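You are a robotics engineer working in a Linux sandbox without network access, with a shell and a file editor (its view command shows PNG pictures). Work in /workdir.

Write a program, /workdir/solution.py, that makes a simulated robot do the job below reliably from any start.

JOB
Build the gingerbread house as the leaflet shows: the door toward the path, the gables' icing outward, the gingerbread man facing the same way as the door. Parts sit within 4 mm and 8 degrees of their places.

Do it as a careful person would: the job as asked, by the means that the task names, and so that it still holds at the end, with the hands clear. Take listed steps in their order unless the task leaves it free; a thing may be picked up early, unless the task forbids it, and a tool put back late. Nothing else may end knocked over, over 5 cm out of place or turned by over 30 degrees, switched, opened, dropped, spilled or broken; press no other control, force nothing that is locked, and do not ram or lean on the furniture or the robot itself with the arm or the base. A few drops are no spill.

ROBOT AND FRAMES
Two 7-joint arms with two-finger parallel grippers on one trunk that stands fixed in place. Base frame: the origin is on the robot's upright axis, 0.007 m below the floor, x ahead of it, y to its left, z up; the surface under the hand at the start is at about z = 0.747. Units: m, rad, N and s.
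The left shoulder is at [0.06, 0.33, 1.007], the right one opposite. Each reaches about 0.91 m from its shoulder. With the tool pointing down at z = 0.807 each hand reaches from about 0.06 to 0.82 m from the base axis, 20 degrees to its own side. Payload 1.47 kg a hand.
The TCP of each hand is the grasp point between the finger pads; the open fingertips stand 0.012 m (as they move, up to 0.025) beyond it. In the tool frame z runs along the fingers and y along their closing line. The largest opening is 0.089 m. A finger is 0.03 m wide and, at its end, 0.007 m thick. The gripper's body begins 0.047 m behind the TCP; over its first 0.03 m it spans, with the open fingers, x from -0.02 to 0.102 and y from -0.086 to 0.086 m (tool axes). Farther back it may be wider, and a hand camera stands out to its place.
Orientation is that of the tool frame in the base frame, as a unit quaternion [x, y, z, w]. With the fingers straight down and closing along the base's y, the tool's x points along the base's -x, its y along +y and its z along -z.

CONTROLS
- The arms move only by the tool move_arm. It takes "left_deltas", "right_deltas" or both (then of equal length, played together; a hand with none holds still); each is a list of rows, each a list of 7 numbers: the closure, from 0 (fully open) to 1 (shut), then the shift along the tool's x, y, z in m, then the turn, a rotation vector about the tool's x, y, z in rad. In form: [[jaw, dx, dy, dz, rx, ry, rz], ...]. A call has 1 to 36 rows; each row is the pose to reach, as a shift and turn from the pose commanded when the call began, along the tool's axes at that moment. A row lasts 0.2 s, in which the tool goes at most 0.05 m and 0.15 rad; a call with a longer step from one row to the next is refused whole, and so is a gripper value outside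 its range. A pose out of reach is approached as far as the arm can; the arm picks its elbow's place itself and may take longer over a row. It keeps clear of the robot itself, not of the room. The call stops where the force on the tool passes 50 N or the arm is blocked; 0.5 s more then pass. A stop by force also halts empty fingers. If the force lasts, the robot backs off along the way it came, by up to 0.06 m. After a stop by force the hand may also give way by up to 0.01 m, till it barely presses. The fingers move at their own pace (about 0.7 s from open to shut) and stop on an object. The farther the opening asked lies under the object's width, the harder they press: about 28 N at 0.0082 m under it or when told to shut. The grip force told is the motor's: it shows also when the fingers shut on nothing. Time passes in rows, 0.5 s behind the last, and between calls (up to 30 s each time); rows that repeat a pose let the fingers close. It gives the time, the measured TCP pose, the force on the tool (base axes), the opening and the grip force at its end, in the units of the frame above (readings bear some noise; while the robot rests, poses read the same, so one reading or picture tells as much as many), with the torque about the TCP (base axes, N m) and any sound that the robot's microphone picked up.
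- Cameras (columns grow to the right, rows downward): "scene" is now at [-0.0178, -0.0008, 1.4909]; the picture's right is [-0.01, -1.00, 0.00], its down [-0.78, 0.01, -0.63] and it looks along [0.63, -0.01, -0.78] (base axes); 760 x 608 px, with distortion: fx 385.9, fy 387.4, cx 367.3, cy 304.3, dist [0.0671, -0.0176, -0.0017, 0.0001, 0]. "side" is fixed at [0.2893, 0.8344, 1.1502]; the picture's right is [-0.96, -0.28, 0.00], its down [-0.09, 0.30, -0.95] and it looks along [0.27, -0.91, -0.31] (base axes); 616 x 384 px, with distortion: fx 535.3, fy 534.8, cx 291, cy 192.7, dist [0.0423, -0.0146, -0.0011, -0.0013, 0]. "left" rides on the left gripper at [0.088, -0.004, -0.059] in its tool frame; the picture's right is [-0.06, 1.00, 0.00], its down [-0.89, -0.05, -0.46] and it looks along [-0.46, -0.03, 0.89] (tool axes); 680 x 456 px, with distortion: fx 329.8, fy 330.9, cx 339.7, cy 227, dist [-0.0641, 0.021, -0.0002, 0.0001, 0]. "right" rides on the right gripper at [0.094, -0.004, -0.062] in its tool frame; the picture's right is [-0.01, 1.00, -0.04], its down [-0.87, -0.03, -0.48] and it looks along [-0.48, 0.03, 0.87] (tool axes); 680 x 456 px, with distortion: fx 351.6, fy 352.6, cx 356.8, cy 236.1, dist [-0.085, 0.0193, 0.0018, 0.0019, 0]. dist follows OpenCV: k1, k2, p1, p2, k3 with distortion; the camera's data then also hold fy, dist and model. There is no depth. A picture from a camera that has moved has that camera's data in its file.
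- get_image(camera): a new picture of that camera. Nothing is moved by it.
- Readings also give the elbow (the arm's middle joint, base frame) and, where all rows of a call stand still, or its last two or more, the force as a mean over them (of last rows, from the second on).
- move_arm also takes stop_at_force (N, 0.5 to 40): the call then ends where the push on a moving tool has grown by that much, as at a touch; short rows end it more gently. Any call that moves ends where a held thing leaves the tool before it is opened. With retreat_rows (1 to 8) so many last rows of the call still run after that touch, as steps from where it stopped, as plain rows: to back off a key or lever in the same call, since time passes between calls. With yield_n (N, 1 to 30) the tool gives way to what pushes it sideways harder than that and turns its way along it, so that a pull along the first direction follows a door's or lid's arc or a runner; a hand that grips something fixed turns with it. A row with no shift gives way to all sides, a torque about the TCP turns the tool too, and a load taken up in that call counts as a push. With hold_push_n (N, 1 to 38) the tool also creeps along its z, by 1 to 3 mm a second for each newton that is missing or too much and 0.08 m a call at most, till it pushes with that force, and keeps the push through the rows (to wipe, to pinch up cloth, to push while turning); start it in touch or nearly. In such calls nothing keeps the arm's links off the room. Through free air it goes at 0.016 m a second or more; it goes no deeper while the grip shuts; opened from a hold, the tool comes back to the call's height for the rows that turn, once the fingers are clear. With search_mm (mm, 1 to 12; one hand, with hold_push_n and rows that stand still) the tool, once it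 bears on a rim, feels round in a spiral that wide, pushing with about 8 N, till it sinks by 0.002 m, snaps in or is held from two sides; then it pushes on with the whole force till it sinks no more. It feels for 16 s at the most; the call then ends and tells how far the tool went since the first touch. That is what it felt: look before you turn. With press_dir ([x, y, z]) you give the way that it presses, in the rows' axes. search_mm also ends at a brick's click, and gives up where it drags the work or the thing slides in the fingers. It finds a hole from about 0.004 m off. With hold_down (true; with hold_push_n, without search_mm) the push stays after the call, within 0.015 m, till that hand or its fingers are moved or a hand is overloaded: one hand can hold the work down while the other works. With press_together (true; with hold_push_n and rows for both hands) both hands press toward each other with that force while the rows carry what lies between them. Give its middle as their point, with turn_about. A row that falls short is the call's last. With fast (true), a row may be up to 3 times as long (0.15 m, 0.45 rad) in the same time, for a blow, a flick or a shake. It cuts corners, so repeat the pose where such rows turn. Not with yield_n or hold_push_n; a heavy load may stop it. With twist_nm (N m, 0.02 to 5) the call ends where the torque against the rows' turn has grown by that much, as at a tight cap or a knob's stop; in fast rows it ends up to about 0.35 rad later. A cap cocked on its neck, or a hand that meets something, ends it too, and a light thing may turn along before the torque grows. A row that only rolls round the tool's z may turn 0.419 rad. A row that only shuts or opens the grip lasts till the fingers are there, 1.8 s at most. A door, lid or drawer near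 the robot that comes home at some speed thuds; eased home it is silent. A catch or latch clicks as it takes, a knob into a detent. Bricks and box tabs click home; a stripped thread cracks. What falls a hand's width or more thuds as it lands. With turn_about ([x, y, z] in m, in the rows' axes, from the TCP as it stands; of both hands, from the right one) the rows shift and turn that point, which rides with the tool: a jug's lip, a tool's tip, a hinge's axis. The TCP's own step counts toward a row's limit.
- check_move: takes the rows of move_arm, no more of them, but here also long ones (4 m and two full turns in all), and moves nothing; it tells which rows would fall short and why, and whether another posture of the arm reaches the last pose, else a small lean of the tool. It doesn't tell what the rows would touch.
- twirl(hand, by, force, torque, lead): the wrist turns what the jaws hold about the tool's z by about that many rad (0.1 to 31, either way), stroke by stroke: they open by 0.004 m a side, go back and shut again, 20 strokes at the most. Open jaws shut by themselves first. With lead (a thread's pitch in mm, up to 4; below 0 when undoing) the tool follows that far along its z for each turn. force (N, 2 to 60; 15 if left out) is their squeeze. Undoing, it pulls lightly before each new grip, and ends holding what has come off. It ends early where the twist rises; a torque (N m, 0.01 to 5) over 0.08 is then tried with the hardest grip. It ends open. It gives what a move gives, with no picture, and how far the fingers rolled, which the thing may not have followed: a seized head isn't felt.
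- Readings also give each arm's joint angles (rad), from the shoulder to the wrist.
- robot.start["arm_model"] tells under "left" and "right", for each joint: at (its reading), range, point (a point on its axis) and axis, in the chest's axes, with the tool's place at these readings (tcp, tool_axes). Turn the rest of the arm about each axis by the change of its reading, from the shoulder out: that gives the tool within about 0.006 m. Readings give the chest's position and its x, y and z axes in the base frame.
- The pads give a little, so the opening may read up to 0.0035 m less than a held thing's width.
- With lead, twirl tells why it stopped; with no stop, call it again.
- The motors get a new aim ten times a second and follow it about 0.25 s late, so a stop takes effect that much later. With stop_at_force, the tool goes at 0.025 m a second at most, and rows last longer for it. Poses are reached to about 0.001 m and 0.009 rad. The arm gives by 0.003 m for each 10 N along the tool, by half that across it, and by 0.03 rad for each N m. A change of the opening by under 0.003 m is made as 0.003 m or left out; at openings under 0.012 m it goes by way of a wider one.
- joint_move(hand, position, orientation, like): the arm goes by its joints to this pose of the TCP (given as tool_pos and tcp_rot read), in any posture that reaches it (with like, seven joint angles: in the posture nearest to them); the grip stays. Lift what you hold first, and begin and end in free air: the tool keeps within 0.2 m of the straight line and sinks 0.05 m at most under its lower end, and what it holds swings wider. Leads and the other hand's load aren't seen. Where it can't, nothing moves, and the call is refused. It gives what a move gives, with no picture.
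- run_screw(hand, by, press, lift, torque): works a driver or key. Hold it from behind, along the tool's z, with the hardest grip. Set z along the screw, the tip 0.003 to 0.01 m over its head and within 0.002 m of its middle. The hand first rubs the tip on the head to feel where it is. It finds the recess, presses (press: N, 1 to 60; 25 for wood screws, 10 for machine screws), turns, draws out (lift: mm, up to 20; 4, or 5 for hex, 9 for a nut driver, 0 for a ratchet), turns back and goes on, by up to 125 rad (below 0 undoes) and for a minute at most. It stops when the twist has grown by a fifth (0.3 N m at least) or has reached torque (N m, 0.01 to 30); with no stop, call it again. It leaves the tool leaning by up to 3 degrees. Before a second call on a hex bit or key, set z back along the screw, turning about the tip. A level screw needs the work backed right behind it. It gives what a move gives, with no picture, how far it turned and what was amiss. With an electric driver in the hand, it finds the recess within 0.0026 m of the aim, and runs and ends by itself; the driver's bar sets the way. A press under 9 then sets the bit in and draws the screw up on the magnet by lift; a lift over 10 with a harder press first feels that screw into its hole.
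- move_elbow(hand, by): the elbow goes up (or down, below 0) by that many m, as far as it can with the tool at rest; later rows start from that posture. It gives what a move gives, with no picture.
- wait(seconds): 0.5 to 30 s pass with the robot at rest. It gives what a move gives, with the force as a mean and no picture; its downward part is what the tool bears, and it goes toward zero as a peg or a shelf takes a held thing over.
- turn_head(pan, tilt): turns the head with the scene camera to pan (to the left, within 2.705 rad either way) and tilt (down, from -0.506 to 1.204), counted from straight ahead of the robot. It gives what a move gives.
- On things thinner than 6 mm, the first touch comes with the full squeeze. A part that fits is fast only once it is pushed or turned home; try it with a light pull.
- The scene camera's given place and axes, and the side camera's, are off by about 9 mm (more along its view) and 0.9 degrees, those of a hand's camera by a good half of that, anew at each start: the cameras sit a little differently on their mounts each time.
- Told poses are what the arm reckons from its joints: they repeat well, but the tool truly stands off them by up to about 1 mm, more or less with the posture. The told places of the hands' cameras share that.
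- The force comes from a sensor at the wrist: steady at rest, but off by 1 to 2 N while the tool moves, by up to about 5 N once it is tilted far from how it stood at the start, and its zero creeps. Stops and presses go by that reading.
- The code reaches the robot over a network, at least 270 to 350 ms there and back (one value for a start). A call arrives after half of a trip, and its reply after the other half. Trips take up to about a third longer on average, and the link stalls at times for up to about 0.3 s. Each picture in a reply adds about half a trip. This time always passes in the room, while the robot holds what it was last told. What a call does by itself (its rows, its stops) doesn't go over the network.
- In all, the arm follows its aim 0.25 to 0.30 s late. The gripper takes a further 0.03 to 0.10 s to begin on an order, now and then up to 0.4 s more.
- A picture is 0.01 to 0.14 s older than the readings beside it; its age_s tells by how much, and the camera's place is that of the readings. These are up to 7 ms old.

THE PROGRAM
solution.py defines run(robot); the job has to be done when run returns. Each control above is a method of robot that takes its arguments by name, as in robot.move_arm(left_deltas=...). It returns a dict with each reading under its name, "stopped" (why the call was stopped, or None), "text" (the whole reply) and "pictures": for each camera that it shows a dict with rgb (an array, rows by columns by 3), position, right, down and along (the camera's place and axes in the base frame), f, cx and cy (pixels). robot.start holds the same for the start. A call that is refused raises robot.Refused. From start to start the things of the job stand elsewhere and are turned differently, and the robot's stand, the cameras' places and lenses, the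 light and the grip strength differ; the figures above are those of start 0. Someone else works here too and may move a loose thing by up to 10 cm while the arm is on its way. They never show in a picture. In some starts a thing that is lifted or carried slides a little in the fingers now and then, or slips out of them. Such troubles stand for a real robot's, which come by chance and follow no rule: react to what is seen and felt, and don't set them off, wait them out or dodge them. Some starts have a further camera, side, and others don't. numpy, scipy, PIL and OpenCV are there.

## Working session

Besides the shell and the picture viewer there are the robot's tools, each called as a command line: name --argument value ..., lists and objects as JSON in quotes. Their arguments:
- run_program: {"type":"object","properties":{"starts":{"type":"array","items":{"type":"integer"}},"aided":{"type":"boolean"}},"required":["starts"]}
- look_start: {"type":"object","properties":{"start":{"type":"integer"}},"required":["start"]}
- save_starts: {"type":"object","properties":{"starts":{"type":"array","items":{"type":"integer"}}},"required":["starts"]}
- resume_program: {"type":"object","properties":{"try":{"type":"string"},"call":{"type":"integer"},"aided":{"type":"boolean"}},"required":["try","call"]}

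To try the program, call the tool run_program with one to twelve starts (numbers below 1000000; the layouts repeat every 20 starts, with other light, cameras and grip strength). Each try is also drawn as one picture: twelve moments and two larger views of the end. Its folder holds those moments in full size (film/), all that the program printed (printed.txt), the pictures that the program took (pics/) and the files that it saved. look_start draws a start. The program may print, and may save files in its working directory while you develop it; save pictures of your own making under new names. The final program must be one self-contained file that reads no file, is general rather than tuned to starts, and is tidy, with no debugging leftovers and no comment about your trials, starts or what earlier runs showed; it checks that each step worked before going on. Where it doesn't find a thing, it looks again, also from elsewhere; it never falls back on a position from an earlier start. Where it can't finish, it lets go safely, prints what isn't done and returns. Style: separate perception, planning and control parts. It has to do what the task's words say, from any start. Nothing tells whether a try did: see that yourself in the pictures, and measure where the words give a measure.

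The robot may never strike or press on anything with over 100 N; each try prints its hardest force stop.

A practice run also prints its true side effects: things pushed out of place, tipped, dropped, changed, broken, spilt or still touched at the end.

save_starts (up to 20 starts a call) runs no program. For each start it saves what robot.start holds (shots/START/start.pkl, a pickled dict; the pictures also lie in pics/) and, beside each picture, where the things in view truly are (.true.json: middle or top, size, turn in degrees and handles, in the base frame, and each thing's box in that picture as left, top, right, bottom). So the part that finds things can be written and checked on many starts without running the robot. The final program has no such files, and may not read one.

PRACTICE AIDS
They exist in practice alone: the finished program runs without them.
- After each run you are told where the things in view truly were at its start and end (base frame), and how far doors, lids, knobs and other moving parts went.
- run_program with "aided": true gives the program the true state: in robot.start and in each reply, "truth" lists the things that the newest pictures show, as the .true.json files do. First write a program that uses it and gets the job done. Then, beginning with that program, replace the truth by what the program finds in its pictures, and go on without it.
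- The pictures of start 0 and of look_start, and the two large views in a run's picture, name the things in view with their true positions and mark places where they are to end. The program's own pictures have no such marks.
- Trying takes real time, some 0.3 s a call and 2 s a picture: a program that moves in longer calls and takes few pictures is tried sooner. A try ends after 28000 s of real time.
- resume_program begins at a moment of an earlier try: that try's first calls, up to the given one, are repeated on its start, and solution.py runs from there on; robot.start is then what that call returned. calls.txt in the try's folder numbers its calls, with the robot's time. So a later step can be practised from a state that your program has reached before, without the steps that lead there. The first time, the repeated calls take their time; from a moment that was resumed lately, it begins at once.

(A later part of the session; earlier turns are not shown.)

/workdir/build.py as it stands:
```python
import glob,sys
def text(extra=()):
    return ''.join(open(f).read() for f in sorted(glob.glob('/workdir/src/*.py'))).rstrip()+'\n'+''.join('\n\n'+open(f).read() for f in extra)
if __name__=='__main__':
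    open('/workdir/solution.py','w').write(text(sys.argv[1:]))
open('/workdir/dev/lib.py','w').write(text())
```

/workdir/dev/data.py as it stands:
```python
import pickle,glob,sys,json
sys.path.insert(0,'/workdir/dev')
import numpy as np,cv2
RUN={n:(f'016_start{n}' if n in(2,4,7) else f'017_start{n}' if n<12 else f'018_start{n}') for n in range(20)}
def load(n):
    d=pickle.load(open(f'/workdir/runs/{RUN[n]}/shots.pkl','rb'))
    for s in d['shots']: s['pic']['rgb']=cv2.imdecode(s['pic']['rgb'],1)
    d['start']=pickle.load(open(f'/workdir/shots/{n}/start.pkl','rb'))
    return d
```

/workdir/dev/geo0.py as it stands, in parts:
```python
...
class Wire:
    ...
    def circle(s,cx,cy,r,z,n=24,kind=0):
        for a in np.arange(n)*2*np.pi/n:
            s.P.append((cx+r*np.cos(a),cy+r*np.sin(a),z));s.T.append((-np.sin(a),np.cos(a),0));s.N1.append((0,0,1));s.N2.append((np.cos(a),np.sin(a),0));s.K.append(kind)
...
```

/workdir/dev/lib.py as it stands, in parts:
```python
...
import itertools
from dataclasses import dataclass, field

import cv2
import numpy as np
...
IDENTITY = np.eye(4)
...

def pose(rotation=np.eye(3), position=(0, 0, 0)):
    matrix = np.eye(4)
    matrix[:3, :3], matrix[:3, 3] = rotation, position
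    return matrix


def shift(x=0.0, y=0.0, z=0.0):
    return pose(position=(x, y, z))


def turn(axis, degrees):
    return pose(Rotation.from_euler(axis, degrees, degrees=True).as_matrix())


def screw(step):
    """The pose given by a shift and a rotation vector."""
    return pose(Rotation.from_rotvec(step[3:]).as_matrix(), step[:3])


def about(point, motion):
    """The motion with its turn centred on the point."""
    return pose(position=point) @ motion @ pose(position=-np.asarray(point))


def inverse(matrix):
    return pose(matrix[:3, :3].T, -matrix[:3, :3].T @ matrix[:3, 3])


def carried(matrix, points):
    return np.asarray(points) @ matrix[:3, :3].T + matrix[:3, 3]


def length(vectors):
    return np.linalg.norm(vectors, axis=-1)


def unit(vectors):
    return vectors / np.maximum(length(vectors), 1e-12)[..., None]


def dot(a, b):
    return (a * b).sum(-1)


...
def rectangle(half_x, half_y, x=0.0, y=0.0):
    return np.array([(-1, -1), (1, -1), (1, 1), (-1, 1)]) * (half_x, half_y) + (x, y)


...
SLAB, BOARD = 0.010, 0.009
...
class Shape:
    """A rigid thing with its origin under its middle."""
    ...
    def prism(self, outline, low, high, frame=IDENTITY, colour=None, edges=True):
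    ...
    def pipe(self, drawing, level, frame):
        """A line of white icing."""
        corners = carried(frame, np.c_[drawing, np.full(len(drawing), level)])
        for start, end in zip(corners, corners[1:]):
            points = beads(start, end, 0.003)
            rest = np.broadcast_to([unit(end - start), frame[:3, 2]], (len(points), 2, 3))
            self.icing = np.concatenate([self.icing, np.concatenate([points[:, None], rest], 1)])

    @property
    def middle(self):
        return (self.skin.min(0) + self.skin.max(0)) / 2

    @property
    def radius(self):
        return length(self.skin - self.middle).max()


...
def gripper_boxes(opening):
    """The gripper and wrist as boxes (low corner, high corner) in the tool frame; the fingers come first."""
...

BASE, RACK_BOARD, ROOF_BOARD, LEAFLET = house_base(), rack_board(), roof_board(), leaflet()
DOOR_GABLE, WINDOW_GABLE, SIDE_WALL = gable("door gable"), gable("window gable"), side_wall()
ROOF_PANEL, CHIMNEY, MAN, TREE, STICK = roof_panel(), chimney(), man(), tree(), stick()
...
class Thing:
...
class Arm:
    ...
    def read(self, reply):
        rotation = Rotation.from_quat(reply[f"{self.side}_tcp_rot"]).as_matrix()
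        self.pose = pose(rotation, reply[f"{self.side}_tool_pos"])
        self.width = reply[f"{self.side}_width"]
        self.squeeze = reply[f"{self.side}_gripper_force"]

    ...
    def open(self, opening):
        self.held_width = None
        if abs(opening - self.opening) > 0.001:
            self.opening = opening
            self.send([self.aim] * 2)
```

View /tmp/a.png

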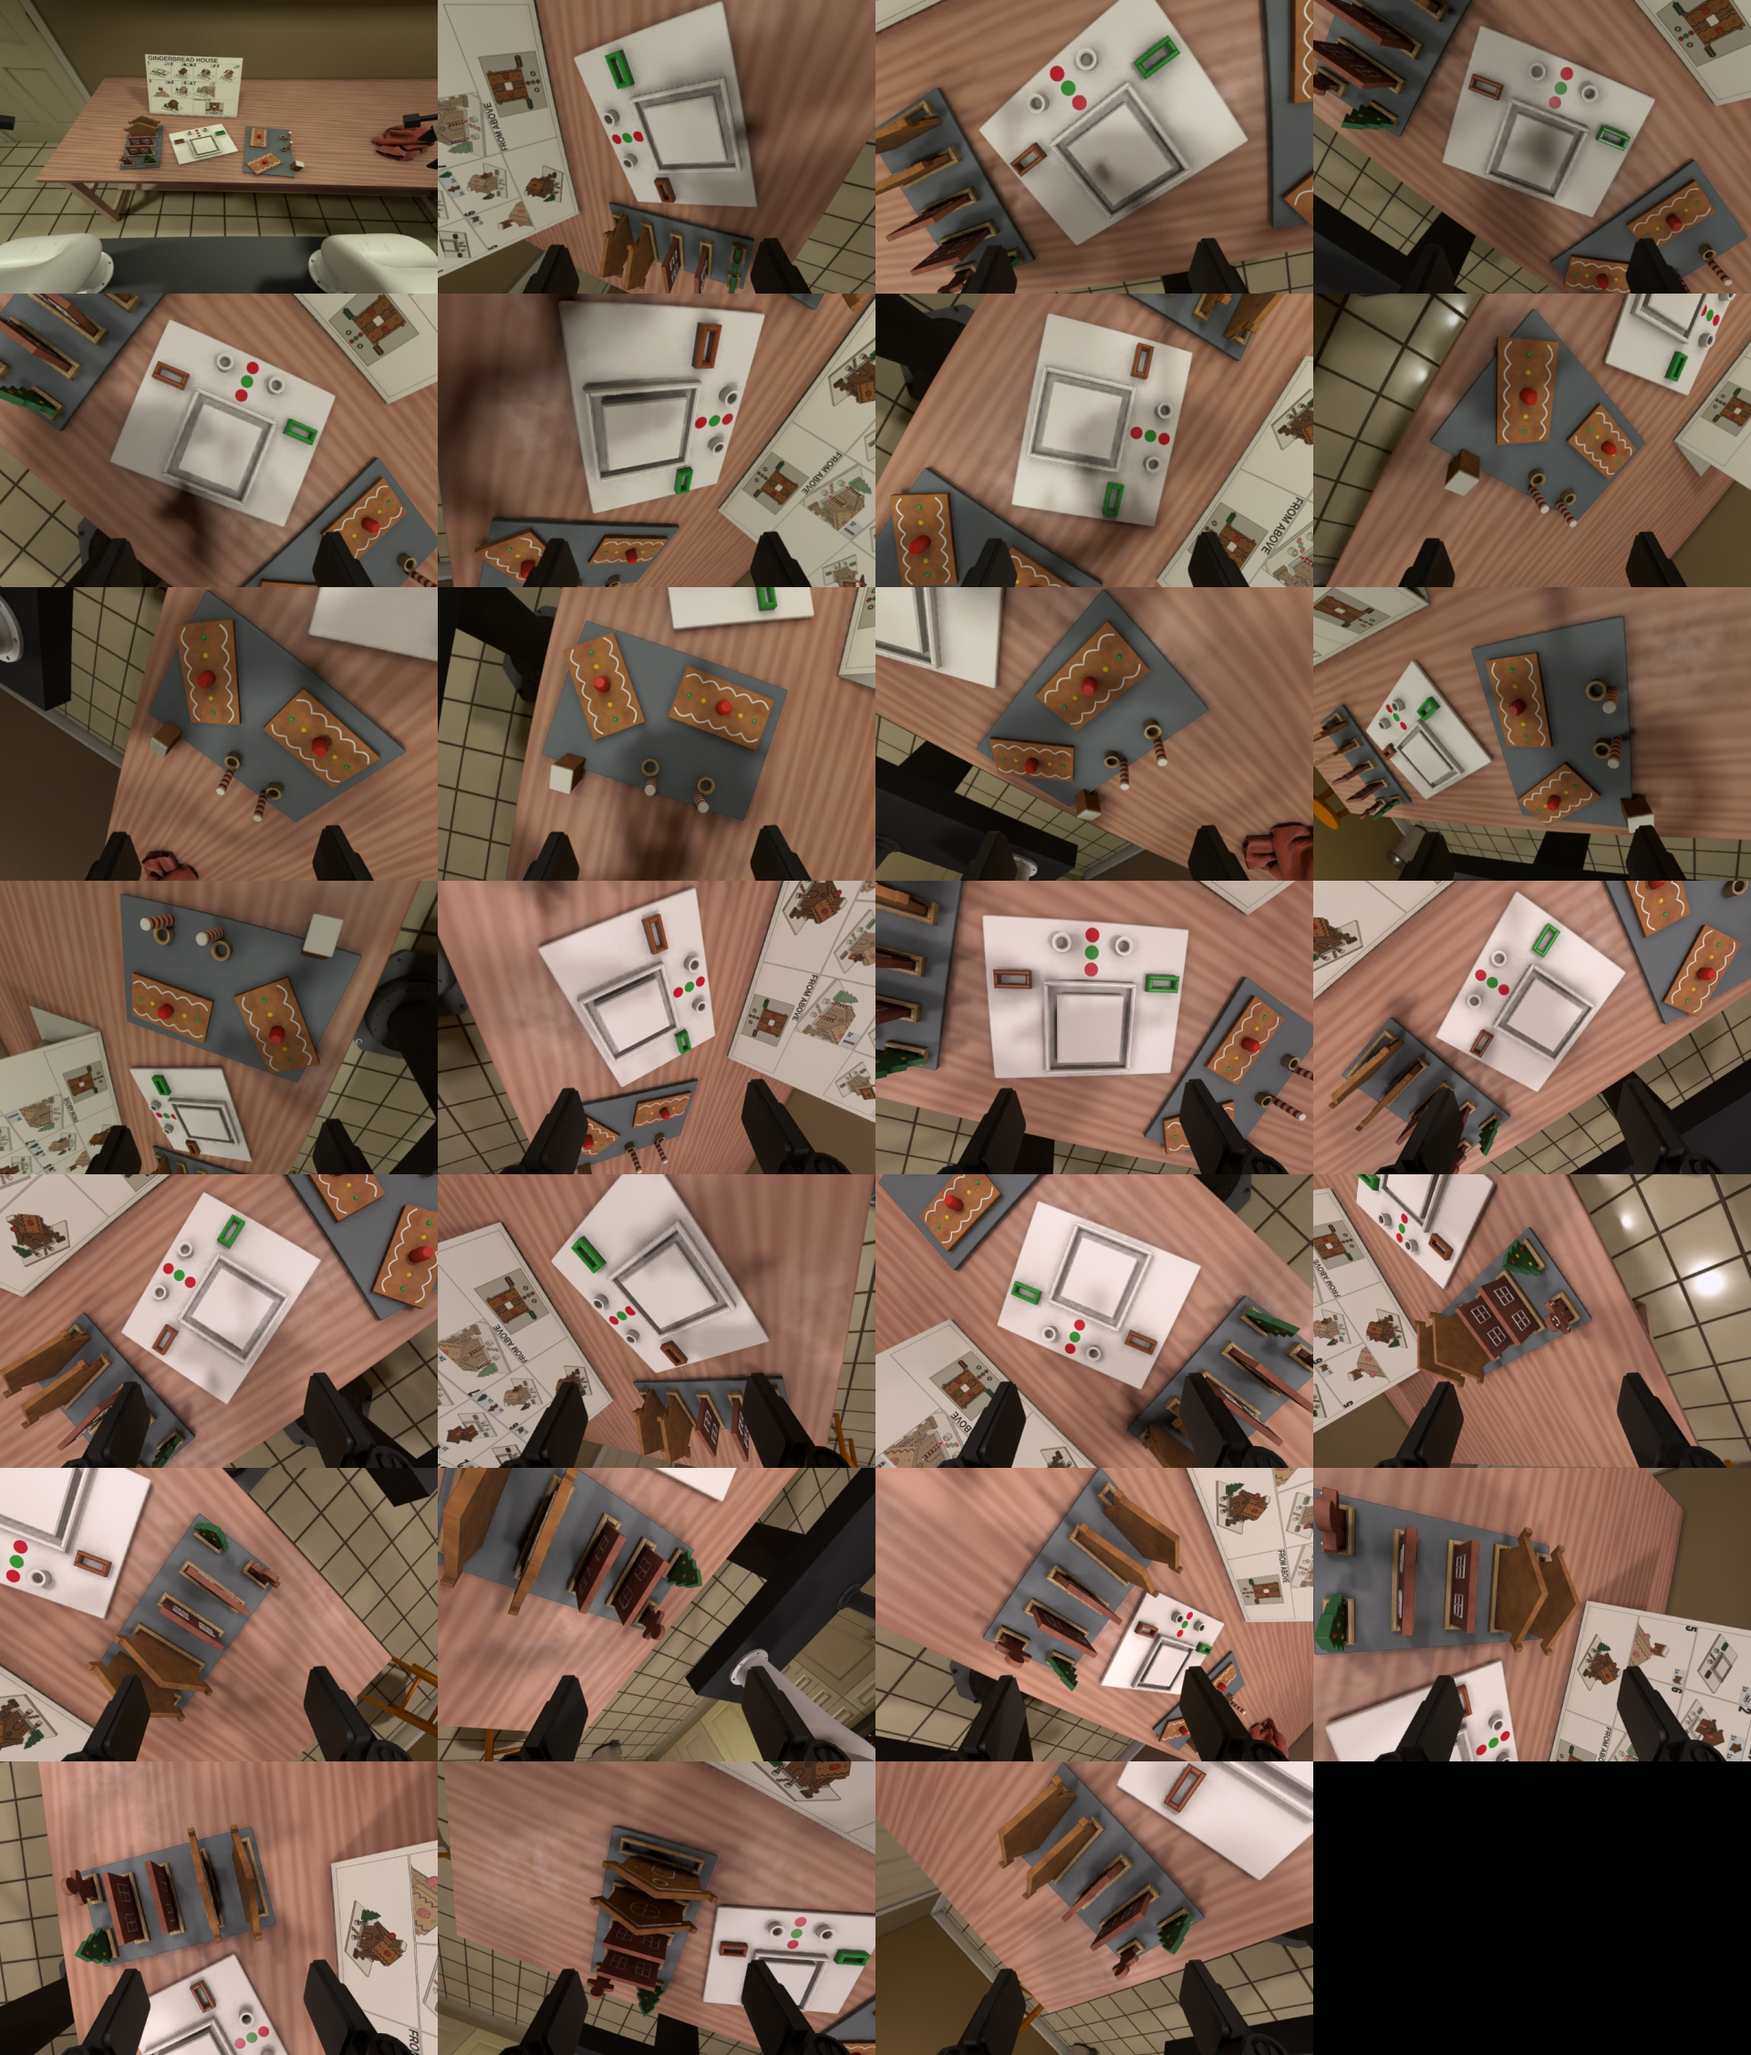

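```bash
cd /workdir && cat > src/20_perception.py <<'E'


# ======================================================================================
# Perception
# ======================================================================================

FAINT = 0.035  # the relative change of brightness per pixel that counts as half an edge


@dataclass
class Camera:
    """A camera stands at its told place times the correction."""
    correction: np.ndarray = field(default_factory=IDENTITY.copy)


class View:
    """A picture without distortion, with its edges; hand is the gripper that shows in it."""

    def __init__(self, picture, camera, hand=None):
        axes = np.array([picture["right"], picture["down"], picture["along"]]).T
        self.told = pose(Rotation.from_matrix(axes).as_matrix(), picture["position"])
        self.camera, self.hand = camera, hand
        self.lens = np.array([[picture["f"], 0, picture["cx"]],
                              [0, picture.get("fy", picture["f"]), picture["cy"]], [0, 0, 1]])
        self.size = picture["rgb"].shape[1::-1]
        distortion = np.array(picture.get("dist", np.zeros(5)), float)
        maps = cv2.initUndistortRectifyMap(self.lens, distortion, None, self.lens, self.size, cv2.CV_32FC1)
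        self.rgb = cv2.remap(picture["rgb"], *maps, cv2.INTER_CUBIC, borderMode=cv2.BORDER_REPLICATE)
        smooth = cv2.GaussianBlur(self.rgb.astype(np.float32), (0, 0), 0.8)
        x, y = cv2.Scharr(smooth, -1, 1, 0, scale=1 / 32), cv2.Scharr(smooth, -1, 0, 1, scale=1 / 32)
        self.slopes = np.dstack([(x * x).mean(2), (x * y).mean(2), (y * y).mean(2), smooth.mean(2) + 20])

    @property
    def pose(self):
        return self.told @ self.camera.correction

    def project(self, points):
        local = carried(inverse(self.pose), points) @ self.lens.T
        return local[..., :2] / np.maximum(local[..., 2:], 1e-3)

    def frames(self, points, border=4):
        pixels = self.project(points)
        return ((pixels > border) & (pixels < np.array(self.size) - 1 - border)).all(-1)

    def sees(self, points, things):
        seen = self.frames(points)
        for thing in [*things, self.hand] if self.hand else things:
            seen[seen] = ~hides(thing, points[seen], self.pose[:3, 3])
        return seen

    def across(self, points, directions, steps):
        """Pixels at the steps across lines through the points, and the lines' normals in the picture."""
        pixels = self.project(points)
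        normals = unit(self.project(points + 1e-4 * directions) - pixels)[:, ::-1] * (-1, 1)
        return pixels[:, None] + np.asarray(steps)[..., None] * normals[:, None], normals


def sample(image, pixels):
    if not pixels.size:
        return np.zeros(pixels.shape[:-1] + image.shape[2:])
    values = cv2.remap(image, pixels.reshape(len(pixels), -1, 2).astype(np.float32), None, cv2.INTER_LINEAR,
                       borderMode=cv2.BORDER_REPLICATE)
    return values.reshape(pixels.shape[:-1] + image.shape[2:])


def hides(thing, points, eye):
    """Which of the points the thing hides from the eye."""
    back = inverse(thing.pose)
    starts = carried(back, points)
    ways = unit(carried(back, eye) - starts)
    offsets = thing.shape.middle - starts
    near = length(offsets - ways * np.maximum(dot(offsets, ways), 0)[:, None]) < thing.shape.radius
    if near.any():
        normals = thing.shape.solids[..., :3].transpose(1, 2, 0)
        rates = ways[near] @ normals + 1e-9
        crossings = (thing.shape.solids[..., 3].T[:, None] - 1e-4 - starts[near] @ normals) / rates
        enters = np.where(rates < 0, crossings, 0.002).max(0)
        near[near] = (np.maximum(enters, 0.002) < np.where(rates > 0, crossings, 9).min(0)).any(1)
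    return near


def shown_edges(thing, view, others):
    """The thing's edge points that the view should show, and how much each counts."""
    points, directions, first, second = thing.shape.edges.transpose(1, 0, 2)
    rays = unit(carried(inverse(thing.pose), view.pose[:3, 3]) - points)
    facing = np.sort([dot(rays, first), dot(rays, second)], axis=0)
    bend = dot(first, second)
    weights = np.where(facing[0] < 0, 1.0, np.select([bend < 0.5, bend > 0.9999], [0.6, 0.8], 0.0))
    weights *= (facing[1] > 0) * (1 - dot(rays, directions) ** 2)
    index = np.flatnonzero(weights > 0.1)
    index = index[view.sees(carried(thing.pose, points[index]), [thing, *others])]
    return index, weights[index]


def nearest_edges(view, points, directions, reach):
    """For lines through the points: the way to the best edge within reach (pixels), and its quality."""
    steps = np.arange(-np.ceil(reach) - 1, np.ceil(reach) + 1.1)
    pixels, normals = view.across(points, directions, steps)
    xx, xy, yy, brightness = sample(view.slopes, pixels).transpose(2, 0, 1)
    a, b = normals[:, :1], normals[:, 1:]
    energy = np.maximum(a * a * xx + 2 * a * b * xy + b * b * yy, 1e-6)
    quality = (energy / (energy + (FAINT * brightness) ** 2) * (energy / (xx + yy + 1e-6)) ** 4)[:, 1:-1]
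    slope = np.sqrt(energy)
    before, here, after = slope[:, :-2], slope[:, 1:-1], slope[:, 2:]
    quality *= (here > before) & (here >= after)
    offsets = steps[1:-1] + 0.5 * (after - before) / np.maximum(2 * here - before - after, 1e-6)
    best = np.arange(len(points)), (quality / (1 + (offsets / (0.6 * reach)) ** 2)).argmax(1)
    return np.clip(offsets[best], -9 * reach, 9 * reach), quality[best], normals


def edge_terms(thing, view, index, weights, reach):
    """One view's misfits (pixels) and weights, the edge points, and how a shift of each changes its misfit."""
    points = carried(thing.pose, thing.shape.edges[index, 0])
    misfits, quality, normals = nearest_edges(view, points, thing.shape.edges[index, 1] @ thing.pose[:3, :3].T, reach)
    local = carried(inverse(view.pose), points)
    pulls = normals * view.lens.diagonal()[:2]
    pulls = np.c_[pulls, -dot(pulls, local[:, :2]) / local[:, 2]] / local[:, 2:]
    trust = weights * quality / (1 + (misfits / (0.35 * reach)) ** 2) ** 2
    return misfits, trust, points, pulls @ view.pose[:3, :3].T


def difference(a, b, centre):
    """The shift of the centre and the rotation vector that take pose b to pose a."""
    motion = a @ inverse(b)
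    return np.r_[carried(motion, centre) - centre, Rotation.from_matrix(motion[:3, :3]).as_rotvec()]


def freedom(shifts, turns, axes=np.eye(3)):
    """The stiffness of a belief in a pose, from its spreads (m, degrees) along the axes."""
    frame = np.kron(np.eye(2), axes)
    return frame @ np.diag(np.r_[np.broadcast_to(shifts, 3), np.radians(np.broadcast_to(turns, 3))] ** -2) @ frame.T


LOOSE = freedom(0.01, 10)
RESTING = freedom((0.01, 0.01, 0.0003), (0.3, 0.3, 10))
LEVEL = freedom(0.02, (0.02, 0.02, 10))


def fitted(thing, views, others=(), belief=LOOSE, reaches=(5, 3, 2)):
    """The thing moved onto the edges in the views."""
    new, centre = Thing(thing.shape, thing.pose), thing.middle
    for reach in reaches:
        shown = [(view, *shown_edges(new, view, others)) for view in views]
        for _ in range(3):
            stiffness, pull = belief.copy(), belief @ difference(thing.pose, new.pose, centre)
            for view, index, weights in shown:
                misfits, trust, points, pulls = edge_terms(new, view, index, weights, reach)
                rows = np.c_[pulls, np.cross(points - centre, pulls)]
                stiffness += (rows.T * trust) @ rows / reach
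                pull += (rows.T * trust) @ misfits / reach
            new.pose = about(centre, screw(np.linalg.solve(stiffness, pull))) @ new.pose
    new.score = edge_support(new, views, others)
    return new


def edge_support(thing, views, others=()):
    """The share of the thing's edges that the views bear out; low, too, if they show little of it."""
    found, expected = 0.0, 3.0
    for view in views:
        index, weights = shown_edges(thing, view, others)
        found += edge_terms(thing, view, index, weights, 4.0)[1].sum()
        expected += weights.sum()
    return found / expected


def calibrate(base, views, others=(), reaches=(10, 7, 5, 3, 2, 2)):
    """Moves the base and corrects the cameras until all views agree on its edges."""
    cameras = list({id(view.camera): view.camera for view in views}.values())
    slots = {id(camera): slice(6 + 6 * k, 12 + 6 * k) for k, camera in enumerate(cameras)}
    mounting = freedom(0.003, 0.3)
    for reach in reaches:
        shown = [(view, *shown_edges(base, view, others)) for view in views]
        for _ in range(3):
            stiffness, pull = np.zeros((6 + 6 * len(cameras),) * 2), np.zeros(6 + 6 * len(cameras))
            stiffness[:6, :6] = freedom(0.05, (0.001, 0.001, 20))
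            for camera in cameras:
                slot = slots[id(camera)]
                stiffness[slot, slot] = mounting
                pull[slot] = mounting @ difference(IDENTITY, camera.correction, camera.correction[:3, 3])
            for view, index, weights in shown:
                misfits, trust, points, pulls = edge_terms(base, view, index, weights, reach)
                rows = np.zeros((len(points), len(pull)))
                rows[:, :6] = np.c_[pulls, np.cross(points - base.middle, pulls)]
                local = pulls @ view.pose[:3, :3]
                rows[:, slots[id(view.camera)]] = -np.c_[local, np.cross(carried(inverse(view.pose), points), local)]
                stiffness += (rows.T * trust) @ rows / reach
                pull += (rows.T * trust) @ misfits / reach
            step = np.linalg.solve(stiffness, pull)
            base.pose = about(base.middle, screw(step[:6])) @ base.pose
            for camera in cameras:
                camera.correction = camera.correction @ screw(step[slots[id(camera)]])
    base.score = edge_support(base, views, others)
E
python3 - <<'E'
p='/workdir/src/10_models.py';s=open(p).read()
s=s.replace('''    @property
    def middle(self):
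        return (self.skin''','''    @cached_property
    def middle(self):
        return (self.skin''').replace('''    @property
    def radius''','''    @cached_property
    def radius''')
s=s.replace('''BASE, RACK_BOARD,''','''@cache
def fingers(opening):
    """What a hand's camera sees of its gripper."""
    shape = Shape("fingers")
    for low, high in gripper_boxes(opening)[:-3]:
        shape.prism(rectangle(*(high - low)[:2] / 2, *(high + low)[:2] / 2), low[2], high[2], edges=False)
    return shape


BASE, RACK_BOARD,''')
open(p,'w').write(s)
p='/workdir/src/00_geometry.py';s=open(p).read()
s=s.replace("from dataclasses import dataclass, field\n","from dataclasses import dataclass, field\nfrom functools import cache, cached_property\n")
open(p,'w').write(s)
E
python3 build.py dev/collect.py
cat >> dev/data.py <<'E'
from lib import *
SH={'house base':BASE,'gingerbread board':RACK_BOARD,'roof board':ROOF_BOARD,'gingerbread leaflet':LEAFLET,'door gable':DOOR_GABLE,'window gable':WINDOW_GABLE,'side wall':SIDE_WALL,'roof panel':ROOF_PANEL,'gingerbread chimney':CHIMNEY,'gingerbread tree':TREE,'gingerbread man':MAN,'peppermint stick':STICK}
def thing_of(t):
    sh=SH[t['name']];z=t['foot_top_z'][0]+{BASE:SLAB,RACK_BOARD:BOARD,ROOF_BOARD:BOARD}.get(sh,0)
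    th=Thing(sh,shift(*t['centre'][:2],z)@turn('z',t['yaw']));th.t=t
    return th
def truths(lists):
    out={}
    for l in lists:
        for t in l or []:
            if t['name'] in SH: out[(t['name'],round(t['centre'][0],2),round(t['centre'][1],2))]=t
    return [thing_of(t) for t in out.values()]
def get(n):
    d=load(n);cams={k:Camera() for k in('left','right','scene')};V={}
    for s in d['shots']:
        hand=Thing(fingers(round(s['width'],3)),s['tool']) if s['tool'] is not None else None
        v=View(s['pic'],cams[s['cam']],hand);v.cam=s['cam'];V.setdefault(s['tag'],[]).append(v)
    T=truths([s['truth'] for s in d['shots']]+[json.load(open(f))['things'] for f in glob.glob(f'/workdir/shots/{n}/pics/*.true.json')])
    return V,cams,T
def draw(view,things,others=(),k=2,col=(0,255,0),im=None):
    if im is None: im=cv2.resize(view.rgb,None,fx=k,fy=k,interpolation=cv2.INTER_CUBIC)
    for th in things:
        idx,w=shown_edges(th,view,[o for o in list(things)+list(others) if o is not th])
        for u in view.project(carried(th.pose,th.shape.edges[idx,0])):
            cv2.circle(im,tuple(np.round(((u+.5)*k-.5)*16).astype(int)),12,col,-1,cv2.LINE_AA,4)
    return im
def save(name,ims,cols=3):
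    h=max(i.shape[0] for i in ims);w=max(i.shape[1] for i in ims)
    ims=[np.pad(i,((0,h-i.shape[0]),(0,w-i.shape[1]),(0,0))) for i in ims]
    while len(ims)%cols: ims.append(ims[0]*0)
    cv2.imwrite(name,np.vstack([np.hstack(ims[i:i+cols]) for i in range(0,len(ims),cols)])[...,::-1])
def crop(im,view,p,k,hw,hh):
    u=(view.project(p)*k).astype(int);P=np.pad(im,((2000,2000),(2000,2000),(0,0)))
    u=np.clip(u,-500,3000)
    return P[2000+u[1]-hh:2000+u[1]+hh,2000+u[0]-hw:2000+u[0]+hw].copy()
np.set_printoptions(precision=2,suppress=True,linewidth=200)
E
cat > dev/t_cal.py <<'E'
from data import *
import time
out={}
for n in range(20):
    V,cams,T=get(n);t0=time.time()
    b=[t for t in T if t.shape is BASE][0];B=Thing(BASE,b.pose.copy())
    calibrate(B,V['base'])
    per=[difference(fitted(B,[v],belief=freedom(.003,.02),reaches=(3,2)).pose,B.pose,B.middle)[:3]*1e3 for v in V['base']]
    print(n,'%.2f'%B.score,difference(B.pose,b.pose,b.middle)[[0,1,2,5]]*[1e3,1e3,1e3,57.3],*[difference(cams[k].correction,IDENTITY,np.zeros(3))*([1e3]*3+[57.3]*3) for k in('left','right')],np.std(per,0),'%.1fs'%(time.time()-t0))
    out[n]=(B.pose,{k:c.correction for k,c in cams.items()})
pickle.dump(out,open('/workdir/dev/cal.pkl','wb'))
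E
cd dev && python3 t_cal.py
```

```text
0 0.66 [ 0.32 -0.51  0.17 -0.21] [  5.34   1.73 -12.16   0.05   0.13   0.02] [ 1.76 -6.84  2.39 -0.23 -0.15 -0.22] [0.14 0.21 0.18] 0.4s
1 0.56 [ 0.05 -0.68 -0.67  0.36] [-1.94 -4.57 -0.09  0.01 -0.07 -0.02] [ -2.18  -2.48 -12.26  -0.32  -0.59  -0.13] [0.36 0.38 0.76] 0.4s
2 0.37 [ 0.38 -0.3  -0.78  0.28] [-1.18 -1.59 -2.33  0.05  0.18 -0.06] [-6.34 -0.33 -1.34 -0.31  0.25 -0.09] [0.42 0.43 0.39] 0.4s
3 0.64 [-0.23  0.65 -0.3   0.42] [-2.79  0.28  7.05 -0.17 -0.05 -0.43] [-3.25  1.45 -1.57  0.12 -0.09  0.34] [0.15 0.13 0.16] 0.4s
4 0.63 [-1.59 -0.2  -0.37  0.44] [-3.23 -2.01 -7.76 -0.72 -0.04 -0.1 ] [-2.63  5.51  6.41 -0.04  0.13 -0.05] [0.21 0.21 0.39] 0.4s
5 0.63 [ 0.01  0.14 -0.44 -0.14] [ 0.21  4.27  0.07 -0.27  0.03  0.26] [-2.27 -1.46 -2.13 -0.11  0.14 -0.32] [0.31 0.19 0.3 ] 0.4s
6 0.57 [-0.9  -0.94  1.37 -0.1 ] [ 0.97 -3.41  1.04 -0.29  0.24 -0.65] [-1.1   1.44  6.25  0.31  0.16  0.36] [0.54 0.42 0.45] 0.4s
7 0.56 [-1.02 -0.16  0.02  0.4 ] [ 0.51 -4.91  5.63  0.02  0.3   0.21] [-2.15  2.3  -5.19 -0.43  0.16 -0.44] [0.37 0.27 0.61] 0.4s
8 0.46 [-0.41  0.31 -0.11  0.3 ] [-2.84 -0.5   7.87  0.14 -0.53  0.39] [ 4.93  3.34  3.46 -0.35 -0.32 -0.27] [0.82 0.86 1.48] 0.4s
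9 0.60 [ 0.47 -0.89 -0.77  0.25] [-3.39 -0.69 -1.57 -0.12 -0.01  0.39] [-5.33  0.98 -1.5  -0.23 -0.28 -0.14] [0.18 0.26 0.16] 0.4s
10 0.60 [-0.69 -0.11 -0.53 -0.46] [-4.77 -2.37  4.27 -0.01 -0.13  0.2 ] [ 3.41 -6.5   4.73  0.03 -0.13 -0.67] [0.28 0.26 0.3 ] 0.4s
11 0.53 [-0.93  0.83  1.06 -0.43] [-2.07  2.18 -7.65 -0.56 -0.09 -0.06] [ 5.73  1.93  3.38 -0.15  0.07 -0.  ] [0.57 0.53 0.64] 0.4s
12 0.68 [-0.36  0.02  0.14  0.6 ] [ 0.89  3.77  5.52 -0.21  0.09  0.19] [-2.67  0.67 -7.32  0.23 -0.52 -0.02] [0.15 0.13 0.13] 0.4s
13 0.39 [ 0.18 -0.05 -0.59 -0.2 ] [-3.09 -5.   -4.27  0.45  0.1  -0.19] [-0.84  2.76  7.41  0.13 -0.26  0.  ] [0.56 0.77 1.1 ] 0.4s
14 0.53 [ 0.04 -0.54  0.59  0.39] [ 2.3  -0.98  4.29  0.16  0.66 -0.38] [ 0.14  2.26  0.46 -0.38 -0.35  0.41] [0.52 0.36 0.95] 0.4s
15 0.53 [-0.5  -0.42  0.93  0.3 ] [ 4.13 -5.55  0.56 -0.68 -0.1  -0.22] [-5.42  1.26 -4.47  0.23 -0.05  0.1 ] [0.59 0.78 0.46] 0.4s
16 0.50 [ 0.21  0.15 -0.45  0.7 ] [ 5.2  -0.8   4.36 -0.54  0.3  -0.2 ] [ 0.85 -4.45 -1.19 -0.26  0.34  0.47] [0.71 0.67 0.47] 0.4s
17 0.53 [ 0.7  -1.09 -1.43  0.14] [-0.81 -0.78 10.83 -0.2  -0.34 -0.41] [-2.02 -5.34  3.56 -0.17  0.21 -0.12] [0.22 0.41 0.64] 0.4s
18 0.56 [-0.41  0.71 -0.7   0.13] [ 3.36 -2.99  4.2   0.21  0.49 -0.08] [ 1.43 -2.12  9.39 -0.75  0.19 -0.24] [0.21 0.16 0.29] 0.4s
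19 0.54 [-0.27  1.12 -0.93  0.07] [ 1.78 -2.77  6.64 -0.09  0.49 -0.33] [-3.04  0.95 -2.54  0.2   0.61 -0.  ] [0.68 0.32 0.77] 0.4s
```

```bash
cd /workdir/dev && cat >> data.py <<'E'
def getc(n):
    V,cams,T=get(n);B,c=pickle.load(open('/workdir/dev/cal.pkl','rb'))[n]
    for k in c: cams[k].correction=c[k]
    for t in T:
        if t.shape is BASE: t.pose=B
    return V,cams,T
def one(T,sh): return next((t for t in T if t.shape is sh),None)
E
python3 - <<'E'
from data import *
ims=[]
for n,ks in((8,(1,4,9)),(13,(1,3,9)),(2,(1,4,8))):
    V,c,T=getc(n);B=one(T,BASE)
    for k in ks:
        v=V['base'][k];ims.append(crop(draw(v,[B]),v,B.middle,2,330,300))
save('/tmp/a.png',ims)
E
```

```text
(no output)
```

View /tmp/a.png

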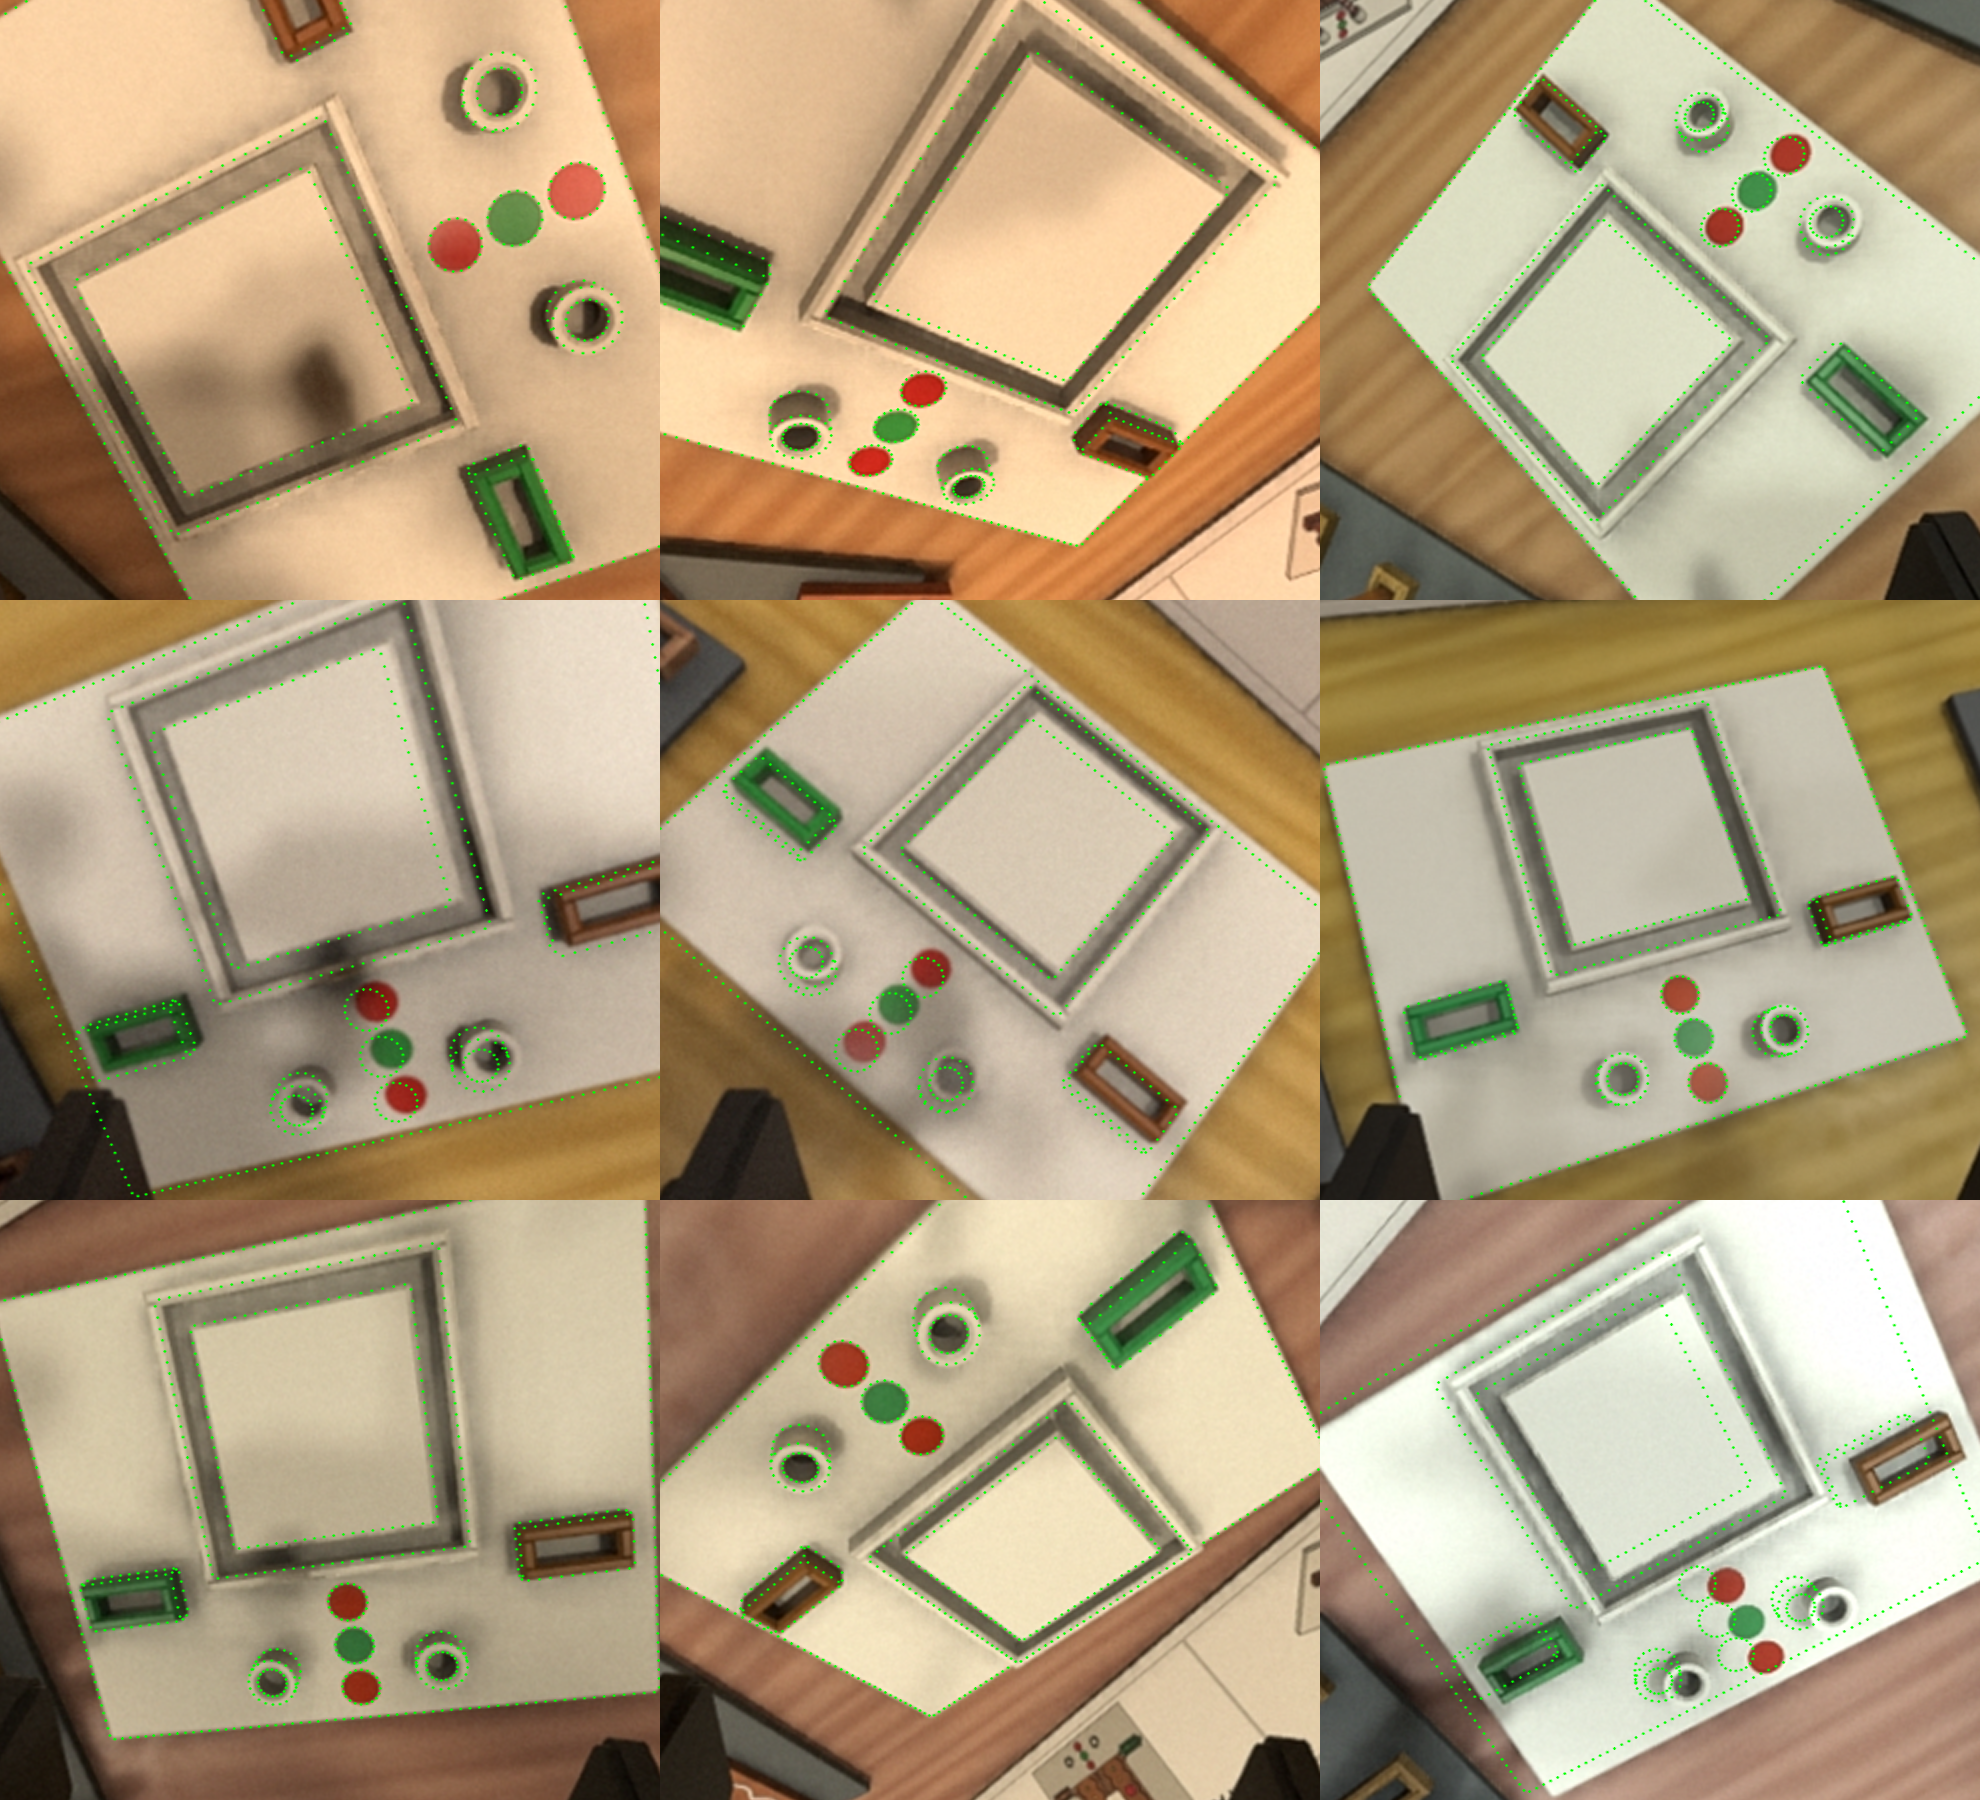

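```bash
cd /workdir/dev && python3 - <<'E'
from data import *
for n in(13,2,8):
    d=load(n);V,c,T=getc(n);B=one(T,BASE)
    for s,v in zip(d['shots'][1:],V['base']):
        P=s['tool']@d['mounts'][s['cam']]
        f=fitted(B,[v],belief=freedom(.01,.02),reaches=(12,8,5,3,2))
        print(n,s['cam'],s['pic']['age_s'],difference(v.told,P,P[:3,3])*([1e3]*3+[57.3]*3),'%.2f %.2f'%(edge_support(B,[v]),f.score),difference(f.pose,B.pose,B.middle)[:3]*1e3)
E
```

```text
13 right 0.039 [ 0.03  0.03 -0.14  0.13 -0.01 -0.02] 0.05 0.58 [-3.69 -4.15 -1.67]
13 right 0.046 [-0.04 -0.87  0.45  0.1  -0.01 -0.16] 0.11 0.61 [ 1.76 -4.74 -0.73]
13 right 0.03 [-0.37  0.33 -0.16 -0.01  0.08 -0.  ] 0.28 0.65 [ 4.27 -0.39 -0.47]
13 right 0.043 [0.03 0.06 0.46 0.1  0.14 0.04] 0.18 0.58 [ 4.04 -0.67  2.34]
13 right 0.05 [ 0.68 -0.38  0.95  0.09 -0.04 -0.2 ] 0.25 0.56 [ 1.08  4.3  -0.9 ]
13 right 0.024 [-0.32 -0.18 -0.67 -0.01  0.05 -0.09] 0.29 0.61 [0.37 4.53 1.04]
13 right 0.032 [165.87 392.74 -17.31   3.45  -7.39 -52.98] 0.57 0.58 [-0.04 -0.    0.32]
13 right 0.026 [144.5  188.42  -9.57  10.96 -25.13 -75.88] 0.48 0.69 [-0.61 -0.58 -0.36]
13 right 0.05 [ 148.56  270.65   13.84  -10.67   17.55 -118.1 ] 0.61 0.68 [-0.46  0.21 -0.25]
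13 right 0.038 [-147.54  264.57   18.8    -0.93  -53.29  -68.99] 0.63 0.65 [-0.05 -0.04 -0.3 ]
13 right 0.048 [-164.22  273.46  -50.86    9.16    3.76  -89.36] 0.50 0.57 [0.08 0.75 0.  ]
13 right 0.049 [133.87 418.66  33.71 -19.39  16.41 -56.8 ] 0.66 0.67 [-0.11 -0.04 -0.18]
2 right 0.041 [-0.36 -0.2   0.13 -0.13  0.13 -0.05] 0.60 0.62 [-0.49 -0.09  0.22]
2 right 0.047 [-0.05  0.13  0.22 -0.27 -0.07 -0.06] 0.65 0.66 [ 0.06 -0.07 -0.1 ]
2 right 0.044 [ 0.14 -0.12 -0.22 -0.15 -0.15 -0.1 ] 0.70 0.70 [ 0.16 -0.    0.06]
2 right 0.043 [-0.37  0.91  0.26 -0.15 -0.09 -0.14] 0.59 0.64 [-0.49  0.2   0.23]
2 right 0.024 [-0.22  1.    0.37  0.05 -0.08 -0.11] 0.57 0.62 [0.04 0.36 0.68]
2 right 0.036 [-0.4  -0.05 -0.05  0.02 -0.12 -0.07] 0.66 0.68 [-0.19 -0.19  0.  ]
2 right 0.039 [140.17 310.82 -17.64  12.84 -14.51 -51.79] 0.10 0.26 [-3.92  5.58 10.97]
2 right 0.028 [ 89.03 169.13  -9.03   7.23 -24.83 -54.11] 0.08 0.22 [  1.7   -1.4  -10.21]
2 right 0.03 [ 147.59  253.45   14.3    -8.79   17.77 -118.51] 0.10 0.17 [-3.97  1.15 -2.86]
2 right 0.05 [-174.37  170.97   17.86    8.79  -34.38  -82.  ] 0.11 0.14 [ 0.22  0.63 -4.52]
2 right 0.057 [-128.47  291.82  -50.95    8.96    0.95  -67.89] 0.15 0.25 [-3.94  0.6   0.83]
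2 right 0.033 [160.38 368.83  33.29 -16.56  18.47 -36.65] 0.09 0.14 [ 0.86 -2.66 -3.16]
8 right 0.032 [ 0.19 -0.75 -0.17  0.11 -0.    0.06] 0.53 0.56 [ 0.14 -0.29  0.41]
8 right 0.036 [-0.25 -0.64  0.01  0.25  0.11 -0.07] 0.64 0.64 [-0.06 -0.03 -0.05]
8 right 0.021 [ 0.18 -0.28  0.15  0.03 -0.14 -0.14] 0.57 0.59 [ 0.13  0.11 -0.  ]
8 right 0.051 [0.03 0.21 0.17 0.1  0.19 0.05] 0.63 0.63 [-0.07 -0.14  0.01]
8 right 0.045 [ 0.71 -0.82 -0.11  0.04 -0.08 -0.25] 0.60 0.64 [-0.3  -0.16  0.23]
8 right 0.046 [ 0.    0.21 -0.14  0.    0.03  0.07] 0.63 0.63 [0.05 0.14 0.06]
8 right 0.024 [117.14 448.7  -18.53 -18.52   0.61 -37.19] 0.34 0.58 [-0.3  3.   4.8]
8 right 0.021 [138.76 193.03  -9.74  14.82 -24.8  -98.01] 0.26 0.59 [ 1.26 -0.63  5.  ]
8 right 0.024 [  89.59  254.76   14.05  -13.74   17.54 -138.31] 0.27 0.67 [ 0.13 -2.25  4.75]
8 right 0.039 [-184.54  108.15   16.87   20.65  -40.05 -117.67] 0.28 0.66 [-2.67 -1.93  3.87]
8 right 0.051 [-248.29  224.62  -51.4     9.16   18.47 -125.56] 0.40 0.52 [-2.61 -0.71  3.62]
8 right 0.033 [ 43.16 430.97  32.15 -21.77  14.22 -78.87] 0.41 0.61 [-2.05  2.02  4.46]
```

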